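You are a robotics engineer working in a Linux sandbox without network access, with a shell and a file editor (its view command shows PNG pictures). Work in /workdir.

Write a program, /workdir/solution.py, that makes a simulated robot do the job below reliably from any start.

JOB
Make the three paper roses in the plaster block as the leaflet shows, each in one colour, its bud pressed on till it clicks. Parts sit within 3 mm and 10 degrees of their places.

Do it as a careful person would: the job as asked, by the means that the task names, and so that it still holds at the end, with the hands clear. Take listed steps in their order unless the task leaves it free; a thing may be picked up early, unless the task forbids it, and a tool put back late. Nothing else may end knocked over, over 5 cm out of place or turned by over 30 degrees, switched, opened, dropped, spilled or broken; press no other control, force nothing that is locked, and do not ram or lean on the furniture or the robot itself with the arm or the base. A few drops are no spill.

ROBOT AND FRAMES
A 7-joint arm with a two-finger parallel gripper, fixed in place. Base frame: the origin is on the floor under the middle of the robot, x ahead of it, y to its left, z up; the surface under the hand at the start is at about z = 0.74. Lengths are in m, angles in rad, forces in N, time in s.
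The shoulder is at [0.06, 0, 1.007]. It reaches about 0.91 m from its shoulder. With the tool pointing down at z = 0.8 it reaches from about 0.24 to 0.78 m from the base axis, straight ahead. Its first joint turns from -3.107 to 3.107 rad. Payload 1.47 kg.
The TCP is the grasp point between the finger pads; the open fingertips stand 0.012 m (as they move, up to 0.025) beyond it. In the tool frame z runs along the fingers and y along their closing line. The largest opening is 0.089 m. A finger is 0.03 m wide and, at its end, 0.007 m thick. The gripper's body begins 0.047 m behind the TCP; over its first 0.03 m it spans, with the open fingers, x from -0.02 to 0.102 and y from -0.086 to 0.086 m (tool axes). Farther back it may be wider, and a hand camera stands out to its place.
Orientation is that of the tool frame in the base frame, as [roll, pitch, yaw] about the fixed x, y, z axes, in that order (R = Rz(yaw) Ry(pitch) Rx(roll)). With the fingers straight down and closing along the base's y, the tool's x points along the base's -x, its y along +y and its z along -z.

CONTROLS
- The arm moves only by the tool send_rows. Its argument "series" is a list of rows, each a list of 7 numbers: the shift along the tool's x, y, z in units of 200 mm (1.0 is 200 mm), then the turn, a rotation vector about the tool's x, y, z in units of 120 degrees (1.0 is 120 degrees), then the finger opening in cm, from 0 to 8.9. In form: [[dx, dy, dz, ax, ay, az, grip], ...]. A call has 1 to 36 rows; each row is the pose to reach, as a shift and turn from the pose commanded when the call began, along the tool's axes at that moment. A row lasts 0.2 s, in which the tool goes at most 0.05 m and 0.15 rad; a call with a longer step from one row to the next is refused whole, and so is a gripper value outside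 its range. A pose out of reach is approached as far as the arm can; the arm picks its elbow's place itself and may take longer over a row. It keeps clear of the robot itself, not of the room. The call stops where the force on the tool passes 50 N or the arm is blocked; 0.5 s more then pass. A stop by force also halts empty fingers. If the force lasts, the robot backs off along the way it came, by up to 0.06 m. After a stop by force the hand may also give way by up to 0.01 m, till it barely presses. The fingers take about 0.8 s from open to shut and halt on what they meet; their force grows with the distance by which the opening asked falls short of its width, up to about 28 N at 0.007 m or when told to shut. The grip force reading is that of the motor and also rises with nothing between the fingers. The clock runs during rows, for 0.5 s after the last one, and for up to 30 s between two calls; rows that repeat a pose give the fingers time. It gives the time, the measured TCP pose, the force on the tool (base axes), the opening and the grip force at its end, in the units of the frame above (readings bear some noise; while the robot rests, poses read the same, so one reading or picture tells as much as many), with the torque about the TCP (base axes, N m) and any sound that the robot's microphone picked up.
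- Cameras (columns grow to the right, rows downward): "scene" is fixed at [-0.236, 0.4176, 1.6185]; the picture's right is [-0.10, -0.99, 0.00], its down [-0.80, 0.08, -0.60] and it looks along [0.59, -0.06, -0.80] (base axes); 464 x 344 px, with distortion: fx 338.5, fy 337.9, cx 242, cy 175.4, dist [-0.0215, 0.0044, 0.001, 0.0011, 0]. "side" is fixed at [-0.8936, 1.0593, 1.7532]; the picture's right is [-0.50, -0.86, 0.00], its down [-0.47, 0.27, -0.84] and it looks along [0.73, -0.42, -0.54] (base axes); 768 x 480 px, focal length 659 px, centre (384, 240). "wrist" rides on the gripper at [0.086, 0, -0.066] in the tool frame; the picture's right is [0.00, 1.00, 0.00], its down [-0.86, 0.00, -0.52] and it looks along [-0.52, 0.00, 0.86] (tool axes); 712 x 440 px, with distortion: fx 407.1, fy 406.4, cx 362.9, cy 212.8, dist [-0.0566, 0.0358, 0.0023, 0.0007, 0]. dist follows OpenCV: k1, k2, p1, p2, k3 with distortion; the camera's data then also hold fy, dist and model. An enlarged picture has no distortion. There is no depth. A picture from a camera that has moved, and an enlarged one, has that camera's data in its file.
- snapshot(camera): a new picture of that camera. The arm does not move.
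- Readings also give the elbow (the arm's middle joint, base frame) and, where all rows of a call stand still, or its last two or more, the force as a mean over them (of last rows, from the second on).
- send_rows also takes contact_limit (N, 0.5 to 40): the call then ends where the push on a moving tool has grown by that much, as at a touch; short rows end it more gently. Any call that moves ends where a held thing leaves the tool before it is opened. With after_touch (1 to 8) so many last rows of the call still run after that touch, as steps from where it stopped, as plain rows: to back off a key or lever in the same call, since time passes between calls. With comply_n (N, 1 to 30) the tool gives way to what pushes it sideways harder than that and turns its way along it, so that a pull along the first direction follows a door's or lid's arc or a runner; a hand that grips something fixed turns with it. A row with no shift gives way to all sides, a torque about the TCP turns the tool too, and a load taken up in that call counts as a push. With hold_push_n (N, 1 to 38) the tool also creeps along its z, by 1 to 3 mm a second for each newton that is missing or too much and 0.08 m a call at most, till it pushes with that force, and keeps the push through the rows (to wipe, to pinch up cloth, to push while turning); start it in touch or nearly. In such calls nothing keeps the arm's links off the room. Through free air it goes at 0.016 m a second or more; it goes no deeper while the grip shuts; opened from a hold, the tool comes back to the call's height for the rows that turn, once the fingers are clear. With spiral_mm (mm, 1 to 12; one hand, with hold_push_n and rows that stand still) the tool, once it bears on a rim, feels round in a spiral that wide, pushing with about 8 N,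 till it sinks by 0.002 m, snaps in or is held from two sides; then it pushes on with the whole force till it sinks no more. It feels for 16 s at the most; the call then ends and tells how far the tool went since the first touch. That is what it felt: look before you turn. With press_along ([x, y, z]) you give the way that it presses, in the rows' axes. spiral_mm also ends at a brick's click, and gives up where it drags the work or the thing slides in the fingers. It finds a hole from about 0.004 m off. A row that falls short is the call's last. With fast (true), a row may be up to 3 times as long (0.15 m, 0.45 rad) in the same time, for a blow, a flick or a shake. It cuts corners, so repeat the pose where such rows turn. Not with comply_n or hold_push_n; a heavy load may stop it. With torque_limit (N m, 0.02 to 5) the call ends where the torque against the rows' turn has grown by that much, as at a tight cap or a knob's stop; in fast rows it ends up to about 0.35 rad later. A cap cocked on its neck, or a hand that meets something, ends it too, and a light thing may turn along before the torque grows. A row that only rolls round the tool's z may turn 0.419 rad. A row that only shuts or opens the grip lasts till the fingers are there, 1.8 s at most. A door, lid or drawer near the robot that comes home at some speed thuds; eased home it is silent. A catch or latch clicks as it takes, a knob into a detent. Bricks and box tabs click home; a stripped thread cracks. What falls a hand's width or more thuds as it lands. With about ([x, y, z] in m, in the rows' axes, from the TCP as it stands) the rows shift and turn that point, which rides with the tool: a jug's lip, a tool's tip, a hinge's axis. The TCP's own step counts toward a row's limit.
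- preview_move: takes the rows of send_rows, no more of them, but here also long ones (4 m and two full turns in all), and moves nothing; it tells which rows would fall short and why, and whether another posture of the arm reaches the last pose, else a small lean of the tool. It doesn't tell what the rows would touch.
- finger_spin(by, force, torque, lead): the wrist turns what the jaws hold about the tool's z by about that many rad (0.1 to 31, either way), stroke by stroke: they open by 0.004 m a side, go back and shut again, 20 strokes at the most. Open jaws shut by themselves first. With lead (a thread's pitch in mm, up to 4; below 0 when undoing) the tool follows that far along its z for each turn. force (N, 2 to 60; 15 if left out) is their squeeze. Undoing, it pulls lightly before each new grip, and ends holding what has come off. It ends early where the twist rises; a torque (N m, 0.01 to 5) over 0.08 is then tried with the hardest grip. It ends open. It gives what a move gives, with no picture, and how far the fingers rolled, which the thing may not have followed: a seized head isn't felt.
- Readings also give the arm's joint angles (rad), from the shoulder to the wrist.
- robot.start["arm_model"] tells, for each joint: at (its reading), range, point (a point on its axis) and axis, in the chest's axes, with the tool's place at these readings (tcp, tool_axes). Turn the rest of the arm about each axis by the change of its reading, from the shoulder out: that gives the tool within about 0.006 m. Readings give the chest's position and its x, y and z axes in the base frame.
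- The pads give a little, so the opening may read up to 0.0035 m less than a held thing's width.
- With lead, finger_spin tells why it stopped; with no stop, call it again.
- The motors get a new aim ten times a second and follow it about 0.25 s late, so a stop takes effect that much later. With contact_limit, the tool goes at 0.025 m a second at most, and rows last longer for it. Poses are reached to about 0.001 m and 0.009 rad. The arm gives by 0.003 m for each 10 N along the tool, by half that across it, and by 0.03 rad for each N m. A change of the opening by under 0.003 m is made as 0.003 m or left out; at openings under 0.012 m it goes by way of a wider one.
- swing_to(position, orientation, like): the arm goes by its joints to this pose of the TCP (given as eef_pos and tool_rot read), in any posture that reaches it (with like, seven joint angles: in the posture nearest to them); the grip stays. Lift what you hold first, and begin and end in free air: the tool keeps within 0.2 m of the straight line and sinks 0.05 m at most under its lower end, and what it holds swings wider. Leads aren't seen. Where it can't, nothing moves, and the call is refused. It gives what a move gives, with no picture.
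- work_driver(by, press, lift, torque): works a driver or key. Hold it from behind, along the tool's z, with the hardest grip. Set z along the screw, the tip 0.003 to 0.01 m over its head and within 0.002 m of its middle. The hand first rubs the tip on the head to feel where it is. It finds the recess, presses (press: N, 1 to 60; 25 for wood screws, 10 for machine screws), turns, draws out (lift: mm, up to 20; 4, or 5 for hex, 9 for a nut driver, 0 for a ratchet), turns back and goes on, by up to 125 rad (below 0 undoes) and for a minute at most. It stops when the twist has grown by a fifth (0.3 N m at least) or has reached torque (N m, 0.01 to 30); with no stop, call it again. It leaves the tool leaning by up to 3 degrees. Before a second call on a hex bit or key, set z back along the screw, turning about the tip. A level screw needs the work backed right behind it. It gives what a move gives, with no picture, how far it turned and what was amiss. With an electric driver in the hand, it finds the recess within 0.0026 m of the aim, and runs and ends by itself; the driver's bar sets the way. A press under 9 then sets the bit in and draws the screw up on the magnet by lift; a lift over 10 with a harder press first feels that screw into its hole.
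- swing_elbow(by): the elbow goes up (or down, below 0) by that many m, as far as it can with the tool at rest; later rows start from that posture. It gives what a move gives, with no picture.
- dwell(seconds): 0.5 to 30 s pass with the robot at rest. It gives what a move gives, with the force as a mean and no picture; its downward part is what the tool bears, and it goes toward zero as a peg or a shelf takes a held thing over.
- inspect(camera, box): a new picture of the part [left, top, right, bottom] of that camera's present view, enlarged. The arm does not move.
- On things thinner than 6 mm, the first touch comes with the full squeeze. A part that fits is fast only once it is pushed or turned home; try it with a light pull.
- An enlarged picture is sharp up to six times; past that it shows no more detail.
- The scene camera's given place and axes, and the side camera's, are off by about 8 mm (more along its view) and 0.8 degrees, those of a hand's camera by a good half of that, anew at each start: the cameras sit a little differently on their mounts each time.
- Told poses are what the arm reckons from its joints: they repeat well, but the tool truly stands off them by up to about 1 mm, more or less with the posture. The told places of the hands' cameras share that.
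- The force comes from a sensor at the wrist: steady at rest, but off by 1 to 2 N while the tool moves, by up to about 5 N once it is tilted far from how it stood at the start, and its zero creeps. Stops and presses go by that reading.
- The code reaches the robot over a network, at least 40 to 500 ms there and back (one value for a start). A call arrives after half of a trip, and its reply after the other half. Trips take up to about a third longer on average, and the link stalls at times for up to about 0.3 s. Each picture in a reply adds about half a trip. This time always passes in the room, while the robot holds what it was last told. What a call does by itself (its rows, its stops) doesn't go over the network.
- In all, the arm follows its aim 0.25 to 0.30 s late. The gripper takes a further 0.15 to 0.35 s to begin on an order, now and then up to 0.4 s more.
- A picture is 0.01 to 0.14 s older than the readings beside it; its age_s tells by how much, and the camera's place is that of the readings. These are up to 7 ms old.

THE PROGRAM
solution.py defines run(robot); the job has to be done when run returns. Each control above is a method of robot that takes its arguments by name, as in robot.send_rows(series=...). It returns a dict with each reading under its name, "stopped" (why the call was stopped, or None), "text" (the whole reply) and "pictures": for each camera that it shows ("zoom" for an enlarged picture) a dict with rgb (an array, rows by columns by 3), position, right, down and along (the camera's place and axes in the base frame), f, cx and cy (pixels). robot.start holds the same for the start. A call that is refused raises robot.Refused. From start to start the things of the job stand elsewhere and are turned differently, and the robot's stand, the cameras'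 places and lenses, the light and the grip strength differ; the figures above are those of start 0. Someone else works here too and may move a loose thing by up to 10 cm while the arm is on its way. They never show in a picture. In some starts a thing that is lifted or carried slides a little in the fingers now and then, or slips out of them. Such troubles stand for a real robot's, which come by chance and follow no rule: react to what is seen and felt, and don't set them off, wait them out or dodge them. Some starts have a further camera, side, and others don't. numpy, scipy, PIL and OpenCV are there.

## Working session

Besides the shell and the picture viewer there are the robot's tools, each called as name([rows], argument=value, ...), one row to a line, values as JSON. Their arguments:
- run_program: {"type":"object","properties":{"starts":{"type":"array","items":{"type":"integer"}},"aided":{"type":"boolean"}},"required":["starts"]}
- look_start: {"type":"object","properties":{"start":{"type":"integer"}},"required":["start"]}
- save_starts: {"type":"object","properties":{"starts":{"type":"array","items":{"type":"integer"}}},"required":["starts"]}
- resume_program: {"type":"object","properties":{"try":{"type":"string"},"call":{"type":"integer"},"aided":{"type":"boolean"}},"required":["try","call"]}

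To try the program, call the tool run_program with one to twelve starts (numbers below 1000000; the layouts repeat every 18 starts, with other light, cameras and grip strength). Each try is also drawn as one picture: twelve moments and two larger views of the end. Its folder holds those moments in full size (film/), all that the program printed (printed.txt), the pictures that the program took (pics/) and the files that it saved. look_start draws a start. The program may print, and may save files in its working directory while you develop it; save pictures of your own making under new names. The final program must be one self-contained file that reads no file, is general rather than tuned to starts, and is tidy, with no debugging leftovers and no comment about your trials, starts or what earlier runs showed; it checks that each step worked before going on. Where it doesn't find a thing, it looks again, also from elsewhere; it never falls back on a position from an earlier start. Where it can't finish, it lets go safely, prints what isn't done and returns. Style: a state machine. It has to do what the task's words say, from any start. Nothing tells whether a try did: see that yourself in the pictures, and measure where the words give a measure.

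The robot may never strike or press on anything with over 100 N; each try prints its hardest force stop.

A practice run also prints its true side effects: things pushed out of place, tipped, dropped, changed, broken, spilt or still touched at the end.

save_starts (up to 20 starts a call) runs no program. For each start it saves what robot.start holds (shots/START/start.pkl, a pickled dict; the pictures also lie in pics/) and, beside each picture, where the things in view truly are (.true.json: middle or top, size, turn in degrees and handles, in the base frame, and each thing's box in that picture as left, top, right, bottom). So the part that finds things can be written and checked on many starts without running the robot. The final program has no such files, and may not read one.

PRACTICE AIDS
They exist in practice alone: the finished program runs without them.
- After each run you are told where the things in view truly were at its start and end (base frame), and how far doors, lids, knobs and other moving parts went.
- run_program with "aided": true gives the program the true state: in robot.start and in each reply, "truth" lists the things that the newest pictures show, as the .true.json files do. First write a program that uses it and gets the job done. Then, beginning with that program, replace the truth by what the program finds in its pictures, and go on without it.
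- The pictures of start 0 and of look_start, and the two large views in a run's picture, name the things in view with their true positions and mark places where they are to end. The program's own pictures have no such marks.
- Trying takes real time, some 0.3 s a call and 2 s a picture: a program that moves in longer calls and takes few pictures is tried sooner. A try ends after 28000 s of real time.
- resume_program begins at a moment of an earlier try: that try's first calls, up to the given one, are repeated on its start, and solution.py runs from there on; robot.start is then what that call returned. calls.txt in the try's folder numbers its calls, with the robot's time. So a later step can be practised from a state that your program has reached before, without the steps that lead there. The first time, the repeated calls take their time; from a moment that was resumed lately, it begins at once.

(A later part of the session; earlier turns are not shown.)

```bash
cd /workdir && cat src/i_job.py
```

```text
# ---------------------------------------------------------------- the job

Step = namedtuple("Step", "shape colour rose")
LAYERS = (CALYX, LARGE, MEDIUM, SMALL, BUD)
ROSES = {RED: "red", CREAM: "cream", PINK: "pink"}
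STEPS = [Step(shape, GREEN if shape in (STEM, CALYX) else colour, rose)
         for shape in (STEM, *LAYERS, None) for rose, colour in enumerate(ROSES)]
SPOT_RADIUS = {STEM: 6, CALYX: 17.5, LARGE: 26, MEDIUM: 19.5, SMALL: 13, BUD: 8}
TABLE = 740.0
HOLE_DEPTH = 35.0
TRIES = 12
HOVER = 20.0
SEARCH = [0 * Z] * 2 + [radius * heading(side * DEG) for radius, first in ((1, 0), (1.8, 30))
                        for side in first + np.array([0, 180, 60, 240, 120, 300])]


class Job:
    """The state machine. Each state is a method that returns the next one.

    The steps fit one part each; the last three, which have no shape, check a finished rose.
    """

    def __init__(self, robot):
        self.arm = Arm(robot)
        self.eye = Eye(self.arm)
        self.bench = self.pilot = None
        self.steps = list(STEPS)
        self.setbacks, self.misses, self.tried = 0, 0, []
        self.part = self.views = self.held = self.placing = self.touched = self.trouble = None

    def run(self):
        state = self.survey
        while state:
            try:
                state = state()
            except Exception as trouble:
                self.trouble = trouble
                self.setbacks += 1
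                state = self.recover if self.setbacks <= TRIES else self.give_up

    @property
    def step(self):
        return self.steps[0]

    @property
    def rose(self):
        return self.bench.roses[self.step.rose]

    # ------------------------------------------------------------ states

    def survey(self):
        """Pictures of the whole bench from an arc round the robot, another one after each setback."""
        arm, kin = self.arm, self.arm.kin
        radius, shift = ((530, 0), (560, 6), (500, 3))[self.setbacks % 3]
        poses = [self.eye.facing([*kin.shoulder[:2], TABLE] + radius * heading(side),
                                 hand_axes(side + 90 * DEG, 23 * DEG), 450, (0, -62))
                 for side in (np.arange(-78, 105, 13) - shift) * DEG]
        if self.pilot:
            self.pilot.travel(poses[0])
        else:
            arm.move(Pose([*arm.aim.p[:2], max(arm.aim.p[2], TABLE + 350)], arm.aim.R))
            if not any(arm.swing(poses[0], joints) for joints in kin.postures(poses[0])):
                raise Setback("the arm does not reach the place to look from")
        self.views = []
        for pose in poses:
            arm.move(pose, rest=1)
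            self.views.append(self.eye.wide(self.pilot and self.pilot.load))
        if not self.pilot:
            return self.calibrate
        self.bench.follow_block(self.views)
        self.bench.update(self.views)
        return self.begin

    def calibrate(self):
        """Finds the block, and with its holes the true mount of the camera."""
        self.eye.palette = Palette(self.views)
        block = find_block(self.views, TABLE + BLOCK_SIZE[2])
        if block is None:
            raise Setback("the block is not to be seen")
        bench = Bench(block)
        bench.update(self.views)
        pilot, out, views = Pilot(self.arm, self.eye, bench), self.arm.kin.azimuth(block.p), []
        for side, pitch, distance in ((90, 31, 300), (90, 0, 170), (45, 0, 230), (0, 10, 200), (-45, 0, 230),
                                      (-90, 0, 170), (-90, 31, 300)):
            pose = self.eye.facing(block.p, hand_axes(out + side * DEG, pitch * DEG), distance)
            if pilot.roomy(bench.obstacles(), pose, pilot.MARGIN):
                pilot.travel(pose)
                views.append(self.eye.wide())
        for view in self.views:
            view.forget()
        block = calibrate(self.eye, self.views + views, block)
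        if block is None:
            raise Setback("the block's holes are not to be seen")
        if block.R[:, 0] @ heading(out + 90 * DEG) > 0:
            block = block * Pose(0 * Z, turn(Z * np.pi))
        for view in self.views:
            view.forget()
        self.bench = Bench(block)
        self.bench.update(self.views)
        self.pilot = Pilot(self.arm, self.eye, self.bench)
        return self.begin

    def begin(self):
        """Takes up the present step."""
        if not self.steps:
            return self.finish
        if self.step.shape is None:
            return self.review
        if self.rose and self.rose[-1].shape is self.step.shape:
            return self.press if self.step.shape is BUD else self.verify
        return self.align if self.held else self.locate

    def advance(self):
        self.steps.pop(0)
        self.setbacks, self.misses, self.tried, self.touched = 0, 0, [], None
        return self.begin

    def locate(self):
        """Looks closely at the likely spots till the step's part is among them."""
        shape, colour, _ = self.step
        for spot in self.candidates():
            self.views = self.pilot.look_at(spot.middle, 78 if spot.standing else 62, 14 * DEG * spot.standing)
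            self.bench.blank(self.views)
            pose = self.views and self.identify(spot)
            if pose:
                self.bench.spots = [other for other in self.bench.spots if other is not spot]
                self.part = Part(shape, colour, pose)
                return self.grasp
        raise Setback("the part is not to be seen")

    def grasp(self):
        """Takes the part, if possible with a grasp that also lets it be fitted."""
        arm, pilot, (shape, colour, pose) = self.arm, self.pilot, self.part
        grasp, opening = self.choose_grasp()
        tool = pose * grasp.pose
        self.tried.append(tool)
        arm.set_grip(opening)
        pilot.travel(tool.shifted(-45 * tool.axis), pose(shape.middle))
        view = self.eye.close(pose(SPIKE.middle if shape is STEM else shape.middle), 45)
        found = fit(shape, colour, [view], pose, CLOSE, Prior(pose, np.eye(3), [2, 2, 1, 0.03, 0.03, 0.05]))
        if found.support < 0.45:
            raise Setback("the part is no longer where it was")
        tool = tool.shifted(found.pose(grasp.pose.p) - tool.p)
        pilot.slide(tool.shifted(-25 * tool.axis), 20)
        if not arm.feel(tool, 3, 4):
            raise Setback("the fingers met something on the way to the part")
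        arm.set_grip(0)
        if abs(arm.opening - grasp.width) > 3.5:
            raise Setback("the fingers did not close on the part")
        self.carry(arm.pose.inverse() * found.pose)
        pilot.follow([(tool.shifted(15 * Z), 5), (tool.shifted(55 * Z), 20)])
        self.measure_held()
        return self.align

    def align(self):
        """Measures the target from beside its place and the held part over it, in the attitude for fitting."""
        shape = self.step.shape
        for self.placing in self.placings(self.held, self.arm.opening):
            peeks = self.pilot.peeks(self.over(0) * self.held.inverse(), self.mouth(), 7)
            if len(peeks) == 2:
                break
        else:
            return self.set_down
        views = [self.pilot.picture(pose, self.mouth() - (0 if shape is STEM else 15) * Z, 38) for pose in peeks]
        if shape is STEM:
            self.measure_block(views)
        else:
            self.measure_rose(views)
        self.adjust_placing()
        self.bring(self.over(HOVER))
        view = self.measure_held()
        if shape is not STEM:
            self.measure_spike(views + [view.behind(self.pilot.load)])
        self.adjust_placing()
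        return self.insert

    def insert(self):
        """Lowers the part into or onto its place. Where it meets a rim, the next try goes beside."""
        arm, shape, pose = self.arm, self.step.shape, self.placing.pose
        aside = SEARCH[self.misses % len(SEARCH)] * (0.9 if shape is BUD else 1.3)
        over = self.over(3).shifted(aside)
        self.bring(over, 0.35 if shape is BUD else 0.5)
        arm.clicked = False
        arm.feel(arm.aim.shifted(-9 * Z), 1, 3 if shape is STEM else 5)
        self.check_held()
        sunk = over.p[2] - (arm.pose * self.held).p[2]
        if sunk < 7:
            self.misses += 1
            self.touched = self.mouth()[2] + 3 - sunk if abs(sunk - 3) < 2.5 else None
            self.pilot.slide(arm.aim.shifted(HOVER * Z), 6)
            if self.misses % 5 == 0:
                raise Setback("the part does not go into its place")
            return self.align
        arm.feel(Pose([*self.hole()[:2], pose.p[2]], pose.R) * self.held.inverse(), 2, 5)
        self.check_held()
        if (arm.pose * self.held).p[2] - pose.p[2] > 4:
            raise Setback("the part sticks on its way down")
        return self.release

    def release(self):
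        """Lets the part settle on its seat and draws the hand off."""
        self.shift_rose((self.hole() - self.rose[-1].pose.p) * [1, 1, 0] if self.rose else 0 * Z)
        self.rose.append(self.part._replace(pose=Pose(self.seats()[0].p, self.placing.pose.R)))
        self.let_go(Z)
        return self.begin

    def verify(self):
        """Looks whether the part sits where it should; one that sits wrongly is taken again."""
        shape, colour, pose = self.rose[-1]
        point = pose((STEM.height - 15) * Z if shape is STEM else shape.middle)
        peeks = self.pilot.peeks(self.arm.aim.shifted(-30 * Z), point, 10) if self.arm.aim.distance(pose) < 220 else []
        self.views = [self.pilot.picture(tool, point, 40) for tool in peeks]
        found = self.views and fit(shape, colour, self.views, pose, WIDE)
        if not (found and self.seated(found)):
            self.views = self.pilot.look_at(pose(shape.middle), shape.radius + 25, 14 * DEG * (shape is STEM))
            found = self.views and (recognise_standing(self.views, pose.p) if shape is STEM else
                                    recognise(shape, colour, self.views, pose(shape.middle)))
        if found and self.seated(found):
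            self.rose[-1] = Part(shape, colour, self.seats()[0])
            self.shift_rose((found.pose.p - pose.p) * [1, 1, 0])
            return self.advance
        self.rose.pop()
        if not found or found.support < 0.5 or len(self.tried) > TRIES:
            raise Setback("the part is not on its place")
        self.part = Part(shape, colour, found.pose)
        return self.grasp

    def press(self):
        """Pushes the bud with the shut fingertips till it clicks."""
        arm = self.arm
        touch = self.touch_bud(self.rose[-1].pose)
        rest = arm.force[2]
        while not arm.clicked and arm.force[2] - rest < 33 and touch.p[2] - arm.aim.p[2] < 35:
            arm.feel(arm.aim.shifted(-2 * Z), 0.7, 36)
        arm.follow([(touch.shifted(2 * Z), 1.5), (touch.shifted(40 * Z), 15)])
        if not arm.clicked:
            raise Setback("the bud does not click")
        return self.advance

    def review(self):
        """Measures how a finished rose stands in its hole."""
        shape, colour, pose = self.rose[2]
        views = self.pilot.look_at(pose(shape.middle), 42)
        found = views and fit(shape, colour, views, pose, WIDE, Prior(pose, np.eye(3), [4, 4, 1, 0.02, 0.02, 0.05]),
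                              screens=[(part.shape, part.pose) for part in self.rose[3:]])
        if not found or found.support < 0.5:
            raise Setback("the rose is not as it was left")
        self.shift_rose(1.25 * (found.pose(shape.height * Z) - self.hole()) * [1, 1, 0]
                        - (self.rose[-1].pose.p - self.hole()) * [1, 1, 0])
        upright = np.linalg.norm((self.rose[-1].pose.p - self.hole())[:2]) < 1.5
        return self.advance if upright or len(self.tried) > 3 else self.straighten

    def straighten(self):
        """Draws a leaning rose upright with a light touch on its bud."""
        by = (self.hole() - self.rose[-1].pose.p) * [1, 1, 0]
        touch = self.touch_bud(self.rose[-1].pose)
        self.tried.append(touch)
        drawn = touch.shifted(by - Z)
        self.pilot.follow([(touch.shifted(-Z), 0.5), (drawn, 0.7), (drawn, 1), (drawn.shifted(4 * Z), 1),
                           (drawn.shifted(40 * Z), 15)])
        self.shift_rose(by)
        return self.review

    def set_down(self):
        """Lays the part on a free place, from where it can be taken with a better grasp."""
        arm, (shape, colour, _) = self.arm, self.step
        way = resting_way(self.pilot, shape, self.held)
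        if way is None:
            raise Setback("there is no place to lay the part down")
        self.pilot.travel(way.tool.shifted(40 * Z))
        self.pilot.slide(way.tool.shifted(12 * Z), 15)
        arm.feel(way.tool.shifted(-2 * Z), 1, 2.5)
        middle = (arm.pose * self.held)(shape.middle)
        self.let_go(Z)
        self.bench.spots.append(Spot(colour, middle, SPOT_RADIUS[shape], False))
        if len(self.tried) > TRIES:
            raise Setback("no grasp lets the part be fitted")
        return self.locate

    def recover(self):
        """Gets the hand clear and goes on from what it holds."""
        arm = self.arm
        if not self.pilot:
            return self.survey
        if self.held:
            arm.set_grip(0)
        if self.held and arm.opening > 2:
            arm.move(arm.aim.shifted(45 * Z), 10, rest=1)
            if self.setbacks % 4 == 0:
                return self.set_down
            self.measure_held()
            return self.survey if self.setbacks % 4 == 2 else self.align
        lost = self.held and arm.pose * self.held
        self.let_go(-arm.aim.axis)
        if lost and np.linalg.norm((lost.p - self.hole())[:2]) < 15:
            self.rose.append(self.part._replace(pose=Pose(self.seats()[0].p, lean(lost.axis).T @ lost.R)))
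            return self.begin
        return self.survey

    def finish(self):
        print("The three roses are made.")

    def give_up(self):
        """Lays down what the hand holds, draws it off and tells what is left."""
        if self.held:
            with suppress(Exception):
                self.set_down()
        with suppress(Exception):
            self.let_go(Z)
        left = [f"{shape.name if shape else 'check'} of the {list(ROSES.values())[rose]} rose"
                for shape, _, rose in self.steps]
        print(f"Stopped because {self.trouble}. Not done: {', '.join(left)}.")

    # ------------------------------------------------------------ what the states share

    def candidates(self):
        """The spots that may be the step's part, the likeliest first."""
        shape, colour, _ = self.step

        def doubt(spot):
            size = 0 if spot.standing else abs(np.log(spot.radius / SPOT_RADIUS[shape])) + (shape is STEM)
            return size + max(0.0, -self.bench.on_mat(spot.middle) - 60) / 200

        spots = [spot for spot in self.bench.spots if spot.colour == colour and spot.standing <= (shape is STEM)]
        return [spot for spot in sorted(spots, key=doubt) if doubt(spot) < 1.5][:4]

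    def identify(self, spot):
        """The pose of the step's part if the views show it at or near a spot."""
        shape, colour, _ = self.step
        if spot.standing:
            found = recognise_standing(self.views, spot.middle - STEM.middle)
            return found.pose if found.detail > 0.5 else None
        near = [other for other in find_spots(local_mosaic(self.views, spot.middle, 60, 1.0), self.bench.table)
                if other.colour == colour]
        for other in sorted(near, key=lambda other: np.linalg.norm(other.middle - spot.middle))[:2]:
            found = recognise(shape, colour, self.views, other.middle)
            if found.support > 0.6 and colour_share(shape, colour, self.views, found.pose) > 0.7:
                return found.pose
        return None

    def hole(self):
        return self.bench.block(HOLES[self.step.rose] * X)

    def seats(self):
        """The poses, all alike, that the step's part is to end in."""
        shape, block = self.step.shape, self.bench.block
        if shape is STEM:
            return [Pose(self.hole() - HOLE_DEPTH * Z, block.R)]
        level = LAYERS.index(shape)
        spins = np.arange(0, 360, 15) if shape is BUD else np.arange(0, 360, 60) + 30 * (level % 2)
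        return [Pose(self.rose[0].pose((COLLAR + level * Bowl.HUB) * Z), block.R @ turn(Z * spin * DEG))
                for spin in spins]

    def seated(self, found):
        """Whether a fit shows the step's part on its seat."""
        seat = min(self.seats(), key=found.pose.angle)
        return (found.support > 0.5 and found.pose.angle(seat) < 6 * DEG
                and abs(found.pose.p[2] - seat.p[2]) < 2.5 and found.pose.distance(seat) < 6)

    def mouth(self):
        """Where the part first meets its place: at the hole's rim or the spike's tip."""
        return self.hole() if self.step.shape is STEM else self.rose[0].pose(STEM.height * Z)

    def over(self, height):
        """The part's pose for fitting, so far over the mouth."""
        return Pose(self.mouth() + height * Z, self.placing.pose.R)

    def choose_grasp(self):
        """The grasp, with the opening to come with, that is best for taking and fitting together."""
        shape, _, pose = self.part
        known = self.bench.obstacles(pose(shape.middle))
        near = known if shape is STEM else np.r_[known, self.bench.clutter(self.views, self.part)]
        best, fitting = (np.inf, None, None), {}
        for cost, grasp, opening in picks(self.bench, near, self.part):
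            tool = pose * grasp.pose
            cost += 4 * sum(tool.distance(old) < 30 and tool.angle(old) < 25 * DEG for old in self.tried)
            if cost + fitting.get(grasp.family, 0) < best[0] and all(
                    self.pilot.reaches(known, tool.shifted(by)) for by in (0 * Z, -45 * tool.axis, 55 * Z)):
                if grasp.family not in fitting:
                    ways = self.placings(grasp.pose.inverse(), grasp.width)
                    fitting[grasp.family] = min([way.cost for way in ways] + [12])
                best = min(best, (cost + fitting[grasp.family], grasp, opening), key=lambda entry: entry[0])
        if best[1] is None:
            raise Setback("the fingers can't get at the part")
        return best[1:]

    def placings(self, held, width):
        """The ways to fit the part; a stem that is held from the side may first be stood in turned wrongly."""
        obstacles, seats = self.bench.obstacles(), self.seats()
        ways = placings(self.pilot, obstacles, seats, held, width)
        if self.step.shape is STEM and not ways and abs(held.axis[2]) < 0.7:
            seats = [seats[0] * Pose(0 * Z, turn(Z * spin * DEG)) for spin in range(0, 360, 15)]
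            ways = [way._replace(cost=way.cost + 3) for way in placings(self.pilot, obstacles, seats, held, width)]
        return ways

    def adjust_placing(self):
        """Keeps to the chosen way of fitting, with the latest measures."""
        tool, ways = self.placing.tool, self.placings(self.held, self.arm.opening)
        self.placing = min(ways, key=lambda way: way.tool.angle(tool), default=None)
        if self.placing is None or self.placing.tool.angle(tool) > 25 * DEG:
            raise Setback("the part has shifted in the fingers")

    def carry(self, held):
        self.held = held
        self.pilot.load = held and held(self.step.shape.skin)

    def let_go(self, away):
        """Opens the fingers a little, if they are shut, and draws the hand off."""
        if self.arm.grip == 0:
            self.arm.set_grip(self.arm.opening + RELEASE + 2)
        self.carry(None)
        clear = self.arm.aim.shifted(20 * away)
        self.arm.follow([(clear, 7), (clear.shifted(30 * Z), 15)], rest=1)

    def touch_bud(self, pose):
        """Sets the shut fingertips lightly on a bud that stands at a pose; gives the tool's pose there."""
        arm, top = self.arm, pose((BUD.height + finger_reach(0)) * Z)
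        sides = arm.kin.azimuth(top) + np.array([0, 45, -45, 90, -90]) * DEG
        arm.set_grip(0)
        above = next((tool for tool in (Pose(top + 16 * Z, hand_axes(side)) for side in sides)
                      if self.pilot.roomy(self.bench.obstacles(), tool, 6)), None)
        if above is None:
            raise Setback("the bud can't be reached from above")
        self.pilot.travel(above)
        if arm.feel(above.shifted(-20 * Z), 1, 3) or arm.aim.p[2] > top[2] + 7:
            if self.step.shape:
                self.rose.pop()
            raise Setback("the bud is not on its spike")
        return arm.aim

    def check_held(self):
        if self.arm.opening < 2:
            raise Setback("the part has slipped out")

    def measure_held(self):
        """Fits the part as it sits in the fingers; gives the picture."""
        shape, colour, _ = self.step
        self.check_held()
        pose = self.arm.pose * self.held
        view = self.eye.close(pose(shape.middle), max(shape.radius + 8, 28))
        found = recognise_held(shape, colour, view, pose, self.arm.opening)
        if found.support < 0.45:
            raise Setback("the part is not in the fingers as it should be")
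        self.carry(view.tool.inverse() * found.pose)
        return view

    def measure_block(self, views):
        block = self.bench.block
        found = fit(BLOCK, None, views, block, CLOSE, Prior(block, np.eye(3), [2, 2, 0.7, 1e-4, 1e-4, 0.005]))
        if found.detail < 0.4:
            raise Setback("the hole is not where it was")
        self.bench.move_block(found.pose)

    def measure_rose(self, views):
        """Finds the rose by its top part."""
        shape, colour, pose = self.rose[-1]
        found = fit(shape, colour, views, pose, WIDE, Prior(pose, np.eye(3), [3, 3, 1, 0.03, 0.03, 0.05]))
        if found.support < 0.4:
            raise Setback("the rose is not as it was left")
        point = COLLAR * Z if shape is STEM else 0 * Z
        self.shift_rose(found.pose(point) - pose(point))

    def measure_spike(self, views):
        """Finds the spike's tip; once the part has touched it, its height is known."""
        if self.touched:
            self.shift_rose((self.touched - self.mouth()[2]) * Z)
        stem = self.rose[0].pose
        prior = Prior(stem, np.eye(3), [1.2, 1.2, 0.2 if self.touched else 0.7, 0.005, 0.005, 1e-3])
        found = fit(SPIKE, None, views, stem, FINE, prior, screens=[(p.shape, p.pose) for p in self.rose[1:]])
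        if found.support > 0.5:
            self.shift_rose(found.pose(STEM.height * Z) - self.mouth())

    def shift_rose(self, by):
        self.rose[:] = [part._replace(pose=part.pose.shifted(by)) for part in self.rose]

    def bring(self, pose, tolerance=3.0):
        """Brings the held part over to a pose; where the joints stick short of it, comes from the other side."""
        goal, aim = pose * self.held.inverse(), self.arm.aim
        level = max(aim.p[2], goal.p[2])
        self.pilot.follow([(Pose([*aim.p[:2], level], aim.R), 10), (Pose([*goal.p[:2], level], goal.R), 20),
                           (goal, 12)])
        for _ in range(4):
            miss = (pose.p - (self.arm.pose * self.held).p) * [1, 1, 0]
            if np.linalg.norm(miss) < tolerance:
                break
            self.pilot.follow([(goal.shifted(3 * unit(miss)), 3)] * 2 + [(goal, 1.5)])


def run(robot):
    Job(robot).run()
```

```bash
cd /workdir && cat src/a_core.py src/a_eye.py
```

```text
"""Builds the three paper roses of the leaflet in the plaster block.

The program is a state machine (class Job). It maps the bench with the hand camera, calibrates that
camera on the block's holes, and then takes the leaflet's steps in order. For each part it fits an
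edge model to close pictures, plans a free grasp, measures the part in the fingers and its target,
lowers it under a force guard and looks at the result. Lengths are in mm, angles in rad.
"""
import itertools
import re
from collections import namedtuple
from contextlib import suppress
from functools import cached_property

import cv2
import numpy as np
from scipy.optimize import least_squares
from scipy.spatial.distance import cdist
from scipy.spatial.transform import Rotation

X, Y, Z = np.eye(3)
DEG = np.pi / 180


class Setback(Exception):
    """A step did not go as planned."""


# ---------------------------------------------------------------- geometry

def unit(v):
    v = np.asarray(v, float)
    return v / np.maximum(np.linalg.norm(v, axis=-1, keepdims=True), 1e-12)


def turn(vector):
    """Rotation matrix of a rotation vector."""
    return cv2.Rodrigues(np.asarray(vector, float))[0]


def turn_vector(R):
    return Rotation.from_matrix(R).as_rotvec()


def heading(angle):
    return np.array([np.cos(angle), np.sin(angle), 0.0])


def wrap(angle, period=2 * np.pi):
    return (angle + period / 2) % period - period / 2


def lean(axis):
    """The smallest rotation that takes z to this axis."""
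    axis = unit(axis)
    side = np.cross(Z, axis)
    return turn((unit(side) if side.any() else X) * np.arccos(np.clip(axis[2], -1, 1)))


class Pose:
    """A rigid placement: position p and axes R."""

    def __init__(self, p, R=np.eye(3)):
        self.p, self.R = np.array(p, float), np.array(R, float)

    def __mul__(self, other):
        return Pose(self.p + self.R @ other.p, self.R @ other.R)

    def __call__(self, points):
        return np.asarray(points, float) @ self.R.T + self.p

    def inverse(self):
        return Pose(-self.p @ self.R, self.R.T)

    def local(self, points):
        return (np.asarray(points, float) - self.p) @ self.R

    def shifted(self, by):
        return Pose(self.p + by, self.R)

    def toward(self, other, share):
        return Pose(self.p + share * (other.p - self.p), self.R @ turn(share * turn_vector(self.R.T @ other.R)))

    def distance(self, other):
        return np.linalg.norm(other.p - self.p)

    def angle(self, other):
        return np.arccos(np.clip((np.trace(self.R.T @ other.R) - 1) / 2, -1, 1))

    @property
    def axis(self):
        return self.R[:, 2]

    @property
    def tilt(self):
        return np.arccos(np.clip(self.R[2, 2], -1, 1))

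    @property
    def spin(self):
        """Turn about the own axis, counted from the frame that has only been leaned."""
        x = lean(self.axis).T @ self.R[:, 0]
        return np.arctan2(x[1], x[0])


def hand_axes(camera_side, pitch=0.0):
    """Tool pointing down with its camera toward a heading; pitch swings the fingers that way too."""
    x = heading(camera_side)
    return np.column_stack([x, np.cross(-Z, x), -Z]) @ turn(Y * pitch)


# ---------------------------------------------------------------- the arm

OPEN = 88.0


def finger_reach(opening):
    """How far the fingertips stand beyond the TCP; the linkage draws them back as they open."""
    return np.sqrt(55.0 ** 2 - ((opening - 19.0) / 2) ** 2) - 29.7


def finger_boxes(opening):
    """The fingers and their linkage as boxes in the tool frame: [box, axis, (low, high)]."""
    half, tip = opening / 2, finger_reach(opening)
    boxes = np.array([((-15, 15), (half, half + 7), (tip - 16, tip)),
                      ((-15, 15), (half, half + 17), (tip - 50, tip - 15)),
                      ((-16, 16), (half, half + 42), (tip - 75, tip - 31))])
    return np.r_[boxes, np.sort(boxes * [[1], [-1], [1]])]


BODY_BOXES = np.array([((-22, 22), (-45, 45), (-80, -47)), ((-40, 40), (-45, 45), (-150, -70)),
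                       ((-68, -35), (-28, 28), (-150, -80)), ((62, 114), (-24, 24), (-110, -47)),
                       ((30, 90), (-10, 10), (-150, -70)), ((-50, 50), (-50, 50), (-310, -140))], float)


def corners(boxes):
    return boxes[:, np.arange(3), list(itertools.product((0, 1), repeat=3))]


def box_distance(points, boxes):
    """Signed distance of each point from the nearest box."""
    middle, half = np.float32([boxes.mean(axis=2).T, np.ptp(boxes, axis=2).T / 2])[..., None]
    beyond = abs(np.ascontiguousarray(points.T, np.float32)[:, None] - middle) - half
    return np.min(np.sqrt(np.sum(np.maximum(beyond, 0) ** 2, axis=0)) + np.minimum(beyond.max(axis=0), 0), axis=0)


class Kinematics:
    """Forward and inverse kinematics from the robot's own arm model."""

    def __init__(self, start):
        model = start["arm_model"]
        chest = Pose(np.array(start["chest position"]) * 1000, np.array(start["chest axes"]).T)
        self.rest = np.array(model["at"])
        self.low, self.high = np.array(model["range"]).T
        self.points = chest(np.array(model["point"]) * 1000)
        self.axes = unit(np.array(model["axis"]) @ chest.R.T)
        axes = Rotation.from_matrix(chest.R @ np.array(model["tool_axes"]).T).as_matrix()
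        self.tool = Pose(chest(np.array(model["tcp"]) * 1000), axes)
        self.shoulder = self.points[1]

    def forward(self, q):
        """Tool pose, and a point and the direction of each joint's axis."""
        R, p = np.eye(3), np.zeros(3)
        points, axes = np.empty((7, 3)), np.empty((7, 3))
        for i in range(7):
            points[i], axes[i] = R @ self.points[i] + p, R @ self.axes[i]
            R = R @ turn(self.axes[i] * (q[i] - self.rest[i]))
            p = points[i] - R @ self.points[i]
        return Pose(p, R) * self.tool, points, axes

    def azimuth(self, p):
        return np.arctan2(p[1] - self.shoulder[1], p[0] - self.shoulder[0])

    def radius(self, p):
        return np.hypot(*(p - self.shoulder)[:2])

    def solve(self, goal, seed, spare=0.0):
        """Joint angles near the seed that reach the goal, if asked with room to spare; else None."""
        q, damping = np.array(seed, float), np.diag([40, 40, 1e9 if spare else 400, 40, 40, 40, 40])
        for _ in range(30):
            tool, points, axes = self.forward(q)
            miss = np.r_[goal.p - tool.p, 300 * turn_vector(goal.R @ tool.R.T)]
            if np.linalg.norm(miss) < 0.3:
                stretch = np.linalg.norm(points[5] - self.shoulder)
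                roomy = np.all((q > self.low + 0.15 * spare) & (q < self.high - 0.15 * spare))
                return q if roomy and 215 + 25 * spare < stretch < 646 - 8 * spare else None
            J = np.vstack([np.cross(axes, tool.p - points).T, 300 * axes.T])
            step = np.linalg.solve(J.T @ J + damping, J.T @ miss)
            q += step * min(1.0, 0.5 / abs(step).max())
        return None

    def postures(self, goal):
        """The elbow-up postures that reach the goal, the least twisted one first."""
        found = []
        for side in (1, -1):
            wrist = goal.p - 246 * goal.axis
            out = heading(self.azimuth(wrist))
            forearm = unit(out - 0.5 * Z)
            across = unit(forearm - (forearm @ goal.axis) * goal.axis) * side
            wrist = wrist - 76 * across
            if np.linalg.norm(wrist - self.shoulder) > 680:
                continue
            normal = np.cross(Z, out)
            bend_axis = unit(np.cross(forearm, goal.axis)) * side
            q5 = np.arctan2(np.cross(normal, bend_axis) @ forearm, normal @ bend_axis)
            q6 = side * np.arccos(np.clip(forearm @ goal.axis, -1, 1))
            q7 = np.arctan2(-across @ goal.R[:, 1], across @ goal.R[:, 0])
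            stretch = np.clip(np.linalg.norm(wrist - self.shoulder), 200, 640)
            bend = np.pi - np.arccos((298 ** 2 + 351 ** 2 - stretch ** 2) / (2 * 298 * 351)) + 0.4
            q = self.solve(goal, [self.azimuth(wrist), 1.4 - 0.65 * bend, 0, bend, q5, q6, q7], spare=1.0)
            if q is not None and q[3] > 0.6 and abs(q[4]) < 2.3:
                found.append(q)
        return sorted(found, key=lambda q: abs(q[4]))


class Arm:
    """Sends motions and keeps track of the pose that the robot was last told."""

    def __init__(self, robot):
        self.robot = robot
        self.kin = Kinematics(robot.start)
        self.reply = robot.start
        self.aim = self.pose
        self.grip = min(self.opening, OPEN)
        self.clicked = False

    @property
    def pose(self):
        axes = Rotation.from_euler("xyz", self.reply["tool_rot"]).as_matrix()
        return Pose(np.array(self.reply["eef_pos"]) * 1000, axes)

    @property
    def joints(self):
        return np.array(self.reply["joint angles"])

    @property
    def opening(self):
        return self.reply["grip_width"] * 1000

    @property
    def force(self):
        return np.array(self.reply["ft_force"])

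    def move(self, goal, step=35.0, rest=0):
        """Straight move through free air, in steps of so many mm per row. True if it got there."""
        return self.follow([(goal, step)], rest)

    def follow(self, legs, rest=0):
        """Straight moves, each given by its goal and step, in one call."""
        self._send(legs, rest)
        return not (self._resync() or self.reply["stopped"])

    def feel(self, goal, step, limit):
        """Straight move that ends where the push has grown by the limit (N). True if it ran to its end."""
        self._send([(goal, step)], 0, contact_limit=limit)
        return not self.reply["stopped"]

    def _send(self, legs, rest, **guard):
        poses = [self.aim]
        for goal, step in legs:
            start = poses[-1]
            count = int(np.clip(np.ceil(max(start.distance(goal) / step, start.angle(goal) / 0.12)), 1, 36 - rest))
            poses += [start.toward(goal, k / count) for k in range(1, count + 1)]
        rows = [[*self.aim.local(pose.p) / 200, *turn_vector(self.aim.R.T @ pose.R) / (120 * DEG), self.grip / 10]
                for pose in poses[1:] + poses[-1:] * rest]
        self.reply = self.robot.send_rows(series=[[float(v) for v in row] for row in rows], **guard)
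        self.clicked |= bool(re.search("heard.*(snap|click)", self.reply["text"]))
        start, self.aim = self.aim, poses[-1]
        if self.reply["stopped"]:
            way = self.aim.p - start.p
            self.aim = start.toward(self.aim, np.clip((self.pose.p - start.p) @ way / max(way @ way, 1e-6), 0, 1))

    def swing(self, goal, joints):
        """Move by the joints to a pose in a chosen posture. False if the robot finds no way."""
        angles = Rotation.from_matrix(goal.R).as_euler("xyz")
        try:
            self.reply = self.robot.swing_to(position=(goal.p / 1000).tolist(), orientation=angles.tolist(),
                                             like=[float(v) for v in joints])
        except self.robot.Refused:
            return False
        self.aim = goal
        self._resync()
        if self.reply["stopped"]:
            raise Setback(self.reply["stopped"])
        return True

        self.grip = float(np.clip(opening, 0, OPEN))
        self._send([(self.aim, 1)], 1)

    def _resync(self):
        """Adopts the measured pose where the arm has clearly not followed its aim."""
        pose = self.pose
        missed = pose.distance(self.aim) > 3 or pose.angle(self.aim) > 0.03
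        if missed:
            self.aim = pose
        return missed
# ---------------------------------------------------------------- the hand camera

CAMERA = Pose([86.3, 0, -65.9], np.column_stack([Y, unit([-0.856, 0, -0.517]), unit([-0.517, 0, 0.856])]))
NADIR = np.arctan2(0.517, 0.856)


HIDDEN, DARK, MAT, WOOD, GREEN, RED, CREAM, PINK = range(8)


def chroma(rgb):
    """Warmth (red over blue) and tint (magenta over green) of each pixel, and its red level."""
    smooth = cv2.GaussianBlur(rgb.astype(np.float32), (0, 0), 1.0)
    r, g, b = np.moveaxis(np.log(smooth + 8), -1, 0)
    return r - b, (r + b) / 2 - g, smooth[..., 0]


class Palette:
    """Names colours. The cutting mats, on which the green parts stand, give the white balance."""

    def __init__(self, views):
        samples = []
        for view in views:
            warmth, tint, level = chroma(view.rgb)
            green = cv2.morphologyEx(np.uint8((tint < -0.28) & (level > 15)), cv2.MORPH_OPEN, np.ones((5, 5)))
            gap = cv2.distanceTransform(1 - green, cv2.DIST_L2, 3)
            near = (gap > 6) & (gap < 25) & (level > 50) & (abs(tint) < 0.2)
            samples.append(np.column_stack([warmth[near], tint[near]]))
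        samples = np.concatenate(samples)
        self.known = len(samples) > 200
        self.mat = np.zeros(2)
        if self.known:
            coolest = np.percentile(samples[:, 0], 20)
            self.mat = np.median(samples[abs(samples[:, 0] - coolest) < 0.04], axis=0)

    def classify(self, rgb):
        """Class of each pixel. CREAM takes in white plaster and paper as well."""
        warmth, tint, level = chroma(rgb)
        warmth, tint = warmth - self.mat[0], tint - self.mat[1]
        wood = warmth + tint > np.interp(level, [110, 160, 215, 245], [0.35, 0.32, 0.28, 0.25])
        pale = warmth > np.interp(level, [60, 110, 150, 210, 230], [0.22, 0.10, 0.06, 0.05, -1])
        return np.select([tint < -0.2, (tint > 0.42) & (warmth + tint > 1.15), level < 45,
                          (tint > 0.17) & (level > 60), wood, pale & (tint < 0.09)],
                         [GREEN, RED, DARK, PINK, WOOD, CREAM], MAT)


class View:
    """An undistorted picture of the hand camera with the tool pose that it was taken from."""

    def __init__(self, eye, picture, tcp, screens):
        self.eye, self.screens, self.masks = eye, screens, {}
        self.f = picture["f"]
        self.centre = np.array([picture["cx"], picture["cy"]], float)
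        self.rgb = picture["rgb"]
        self.size = np.array(self.rgb.shape[1::-1])
        if "dist" in picture:
            lens = np.array([[self.f, 0, picture["cx"]], [0, picture["fy"], picture["cy"]], [0, 0, 1]])
            ideal = lens.copy()
            ideal[1, 1] = self.f
            maps = cv2.initUndistortRectifyMap(lens, np.array(picture["dist"], float), None, ideal,
                                               tuple(self.size), cv2.CV_32FC1)
            self.rgb = cv2.remap(self.rgb, *maps, cv2.INTER_CUBIC, borderMode=cv2.BORDER_REPLICATE)
        axes = np.column_stack([picture["right"], picture["down"], picture["along"]])
        self.tool = Pose(tcp, Rotation.from_matrix(axes @ CAMERA.R.T).as_matrix())

    @property
    def camera(self):
        return self.tool * self.eye.mount

    def project(self, points, camera=None):
        d = (camera or self.camera).local(points)
        return self.centre + self.f * d[..., :2] / np.maximum(d[..., 2:], 1.0)

    def rays(self, pixels):
        d = (np.asarray(pixels, float) - self.centre) / self.f
        return unit(np.concatenate([d, np.ones_like(d[..., :1])], -1) @ self.camera.R.T)

    def on_plane(self, pixels, height):
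        rays, eye = self.rays(pixels), self.camera.p
        return eye + rays * (height - eye[2]) / np.minimum(rays[..., 2:], -1e-3)

    def scale(self, point):
        """Pixels per mm at this point."""
        return self.f / max(self.camera.local(point)[2], 1.0)

    def contains(self, pixels, margin=0):
        return np.all((pixels >= margin) & (pixels <= self.size - 1 - margin), axis=-1)

    def sample(self, image, pixels, outside=0):
        """Nearest values of an image of this view."""
        index = np.clip(np.rint(pixels), 0, self.size - 1).astype(int)
        return np.where(self.contains(pixels), image[index[..., 1], index[..., 0]], outside)

    @cached_property
    def smooth(self):
        return cv2.GaussianBlur(self.rgb.astype(np.float32), (0, 0), 0.9)

    def outline_mask(self, bodies):
        """Mask of convex bodies, each given by points."""
        mask = np.zeros(self.rgb.shape[:2], np.uint8)
        for body in bodies:
            cv2.fillConvexPoly(mask, cv2.convexHull(np.int32(np.clip(self.project(body), -1e4, 1e4))), 1)
        return mask > 0

    @cached_property
    def covered(self):
        """Mask of the pixels that the hand and its load hide."""
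        return self.outline_mask(self.tool(body) for body in self.screens)

    @cached_property
    def classes(self):
        return np.where(self.covered, HIDDEN, self.eye.palette.classify(self.rgb)).astype(np.uint8)

    def forget(self):
        """Drops the masks, which depend on the camera's mount."""
        self.masks = {}
        for name in ("covered", "classes"):
            vars(self).pop(name, None)

    def behind(self, load):
        """This view, for things that lie behind the hand's load."""
        self.screens.append(load)
        self.forget()
        return self

    def hide(self, bodies, colour=None):
        """Marks convex bodies as hidden in the classes, or only what they show of one colour."""
        self.classes[self.outline_mask(bodies) & (colour is None or self.classes == colour)] = HIDDEN

    def near(self, colour):
        """Mask of the pixels of a colour and their neighbours."""
        if colour not in self.masks:
            mask = cv2.morphologyEx(np.uint8(self.classes == colour), cv2.MORPH_OPEN, np.ones((3, 3)))
            self.masks[colour] = cv2.dilate(mask, np.ones((9, 9))) > 0
        return self.masks[colour]


class Eye:
    """Takes pictures with the hand camera and holds its calibration."""

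    def __init__(self, arm):
        self.arm = arm
        self.mount = CAMERA
        self.palette = None
        self.lens = arm.robot.start["pictures"].get("wrist") or self._snapshot()
        self.size = np.array(self.lens["rgb"].shape[1::-1])

    def _snapshot(self):
        return self.arm.robot.snapshot(camera="wrist")["pictures"]["wrist"]

    def _screens(self, load):
        """Convex bodies in the tool frame that block the view: the fingers and what they carry."""
        bodies = list(corners(finger_boxes(self.arm.opening + 1) + [-1, 1]))
        return bodies if load is None else bodies + [load]

    def _pixels(self, points):
        d = self.mount.local(points)
        return [self.lens["cx"], self.lens["cy"]] + self.lens["f"] * d[..., :2] / np.maximum(d[..., 2:], 10)

    def wide(self, load=None):
        return View(self, self._snapshot(), self.arm.pose.p, self._screens(load))

    def close(self, centre, radius, load=None):
        """Enlarged picture of a ball round a point."""
        point = self.arm.pose.local(centre)
        half = np.clip(self.lens["f"] * radius / max(self.mount.local(point)[2], 40), 36, self.size[1] / 2 - 1)
        half = np.array([max(half, 59), half])
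        middle = np.clip(self._pixels(point), half, self.size - half)
        reply = self.arm.robot.inspect(camera="wrist", box=[int(v) for v in np.r_[middle - half, middle + half]])
        return View(self, reply["pictures"]["zoom"], self.arm.pose.p, self._screens(load))

    def sees(self, tool, centre, radius, load=None):
        """Whether a ball would be in free view from a tool pose."""
        point = tool.local(centre)
        pixel, margin = self._pixels(point), self.lens["f"] * radius / max(self.mount.local(point)[2], 10)
        hulls = [cv2.convexHull(np.float32(self._pixels(body))) for body in self._screens(load)]
        return (np.all((pixel > margin + 10) & (pixel < self.size - margin - 10))
                and all(cv2.pointPolygonTest(hull, pixel.tolist(), True) < -margin for hull in hulls))

    def facing(self, point, axes, distance, offset=(0.0, 0.0)):
        """Tool pose from which the point is seen at this depth, offset (mm) right and down."""
        return Pose(point - axes @ self.mount([*offset, distance]), axes)
```

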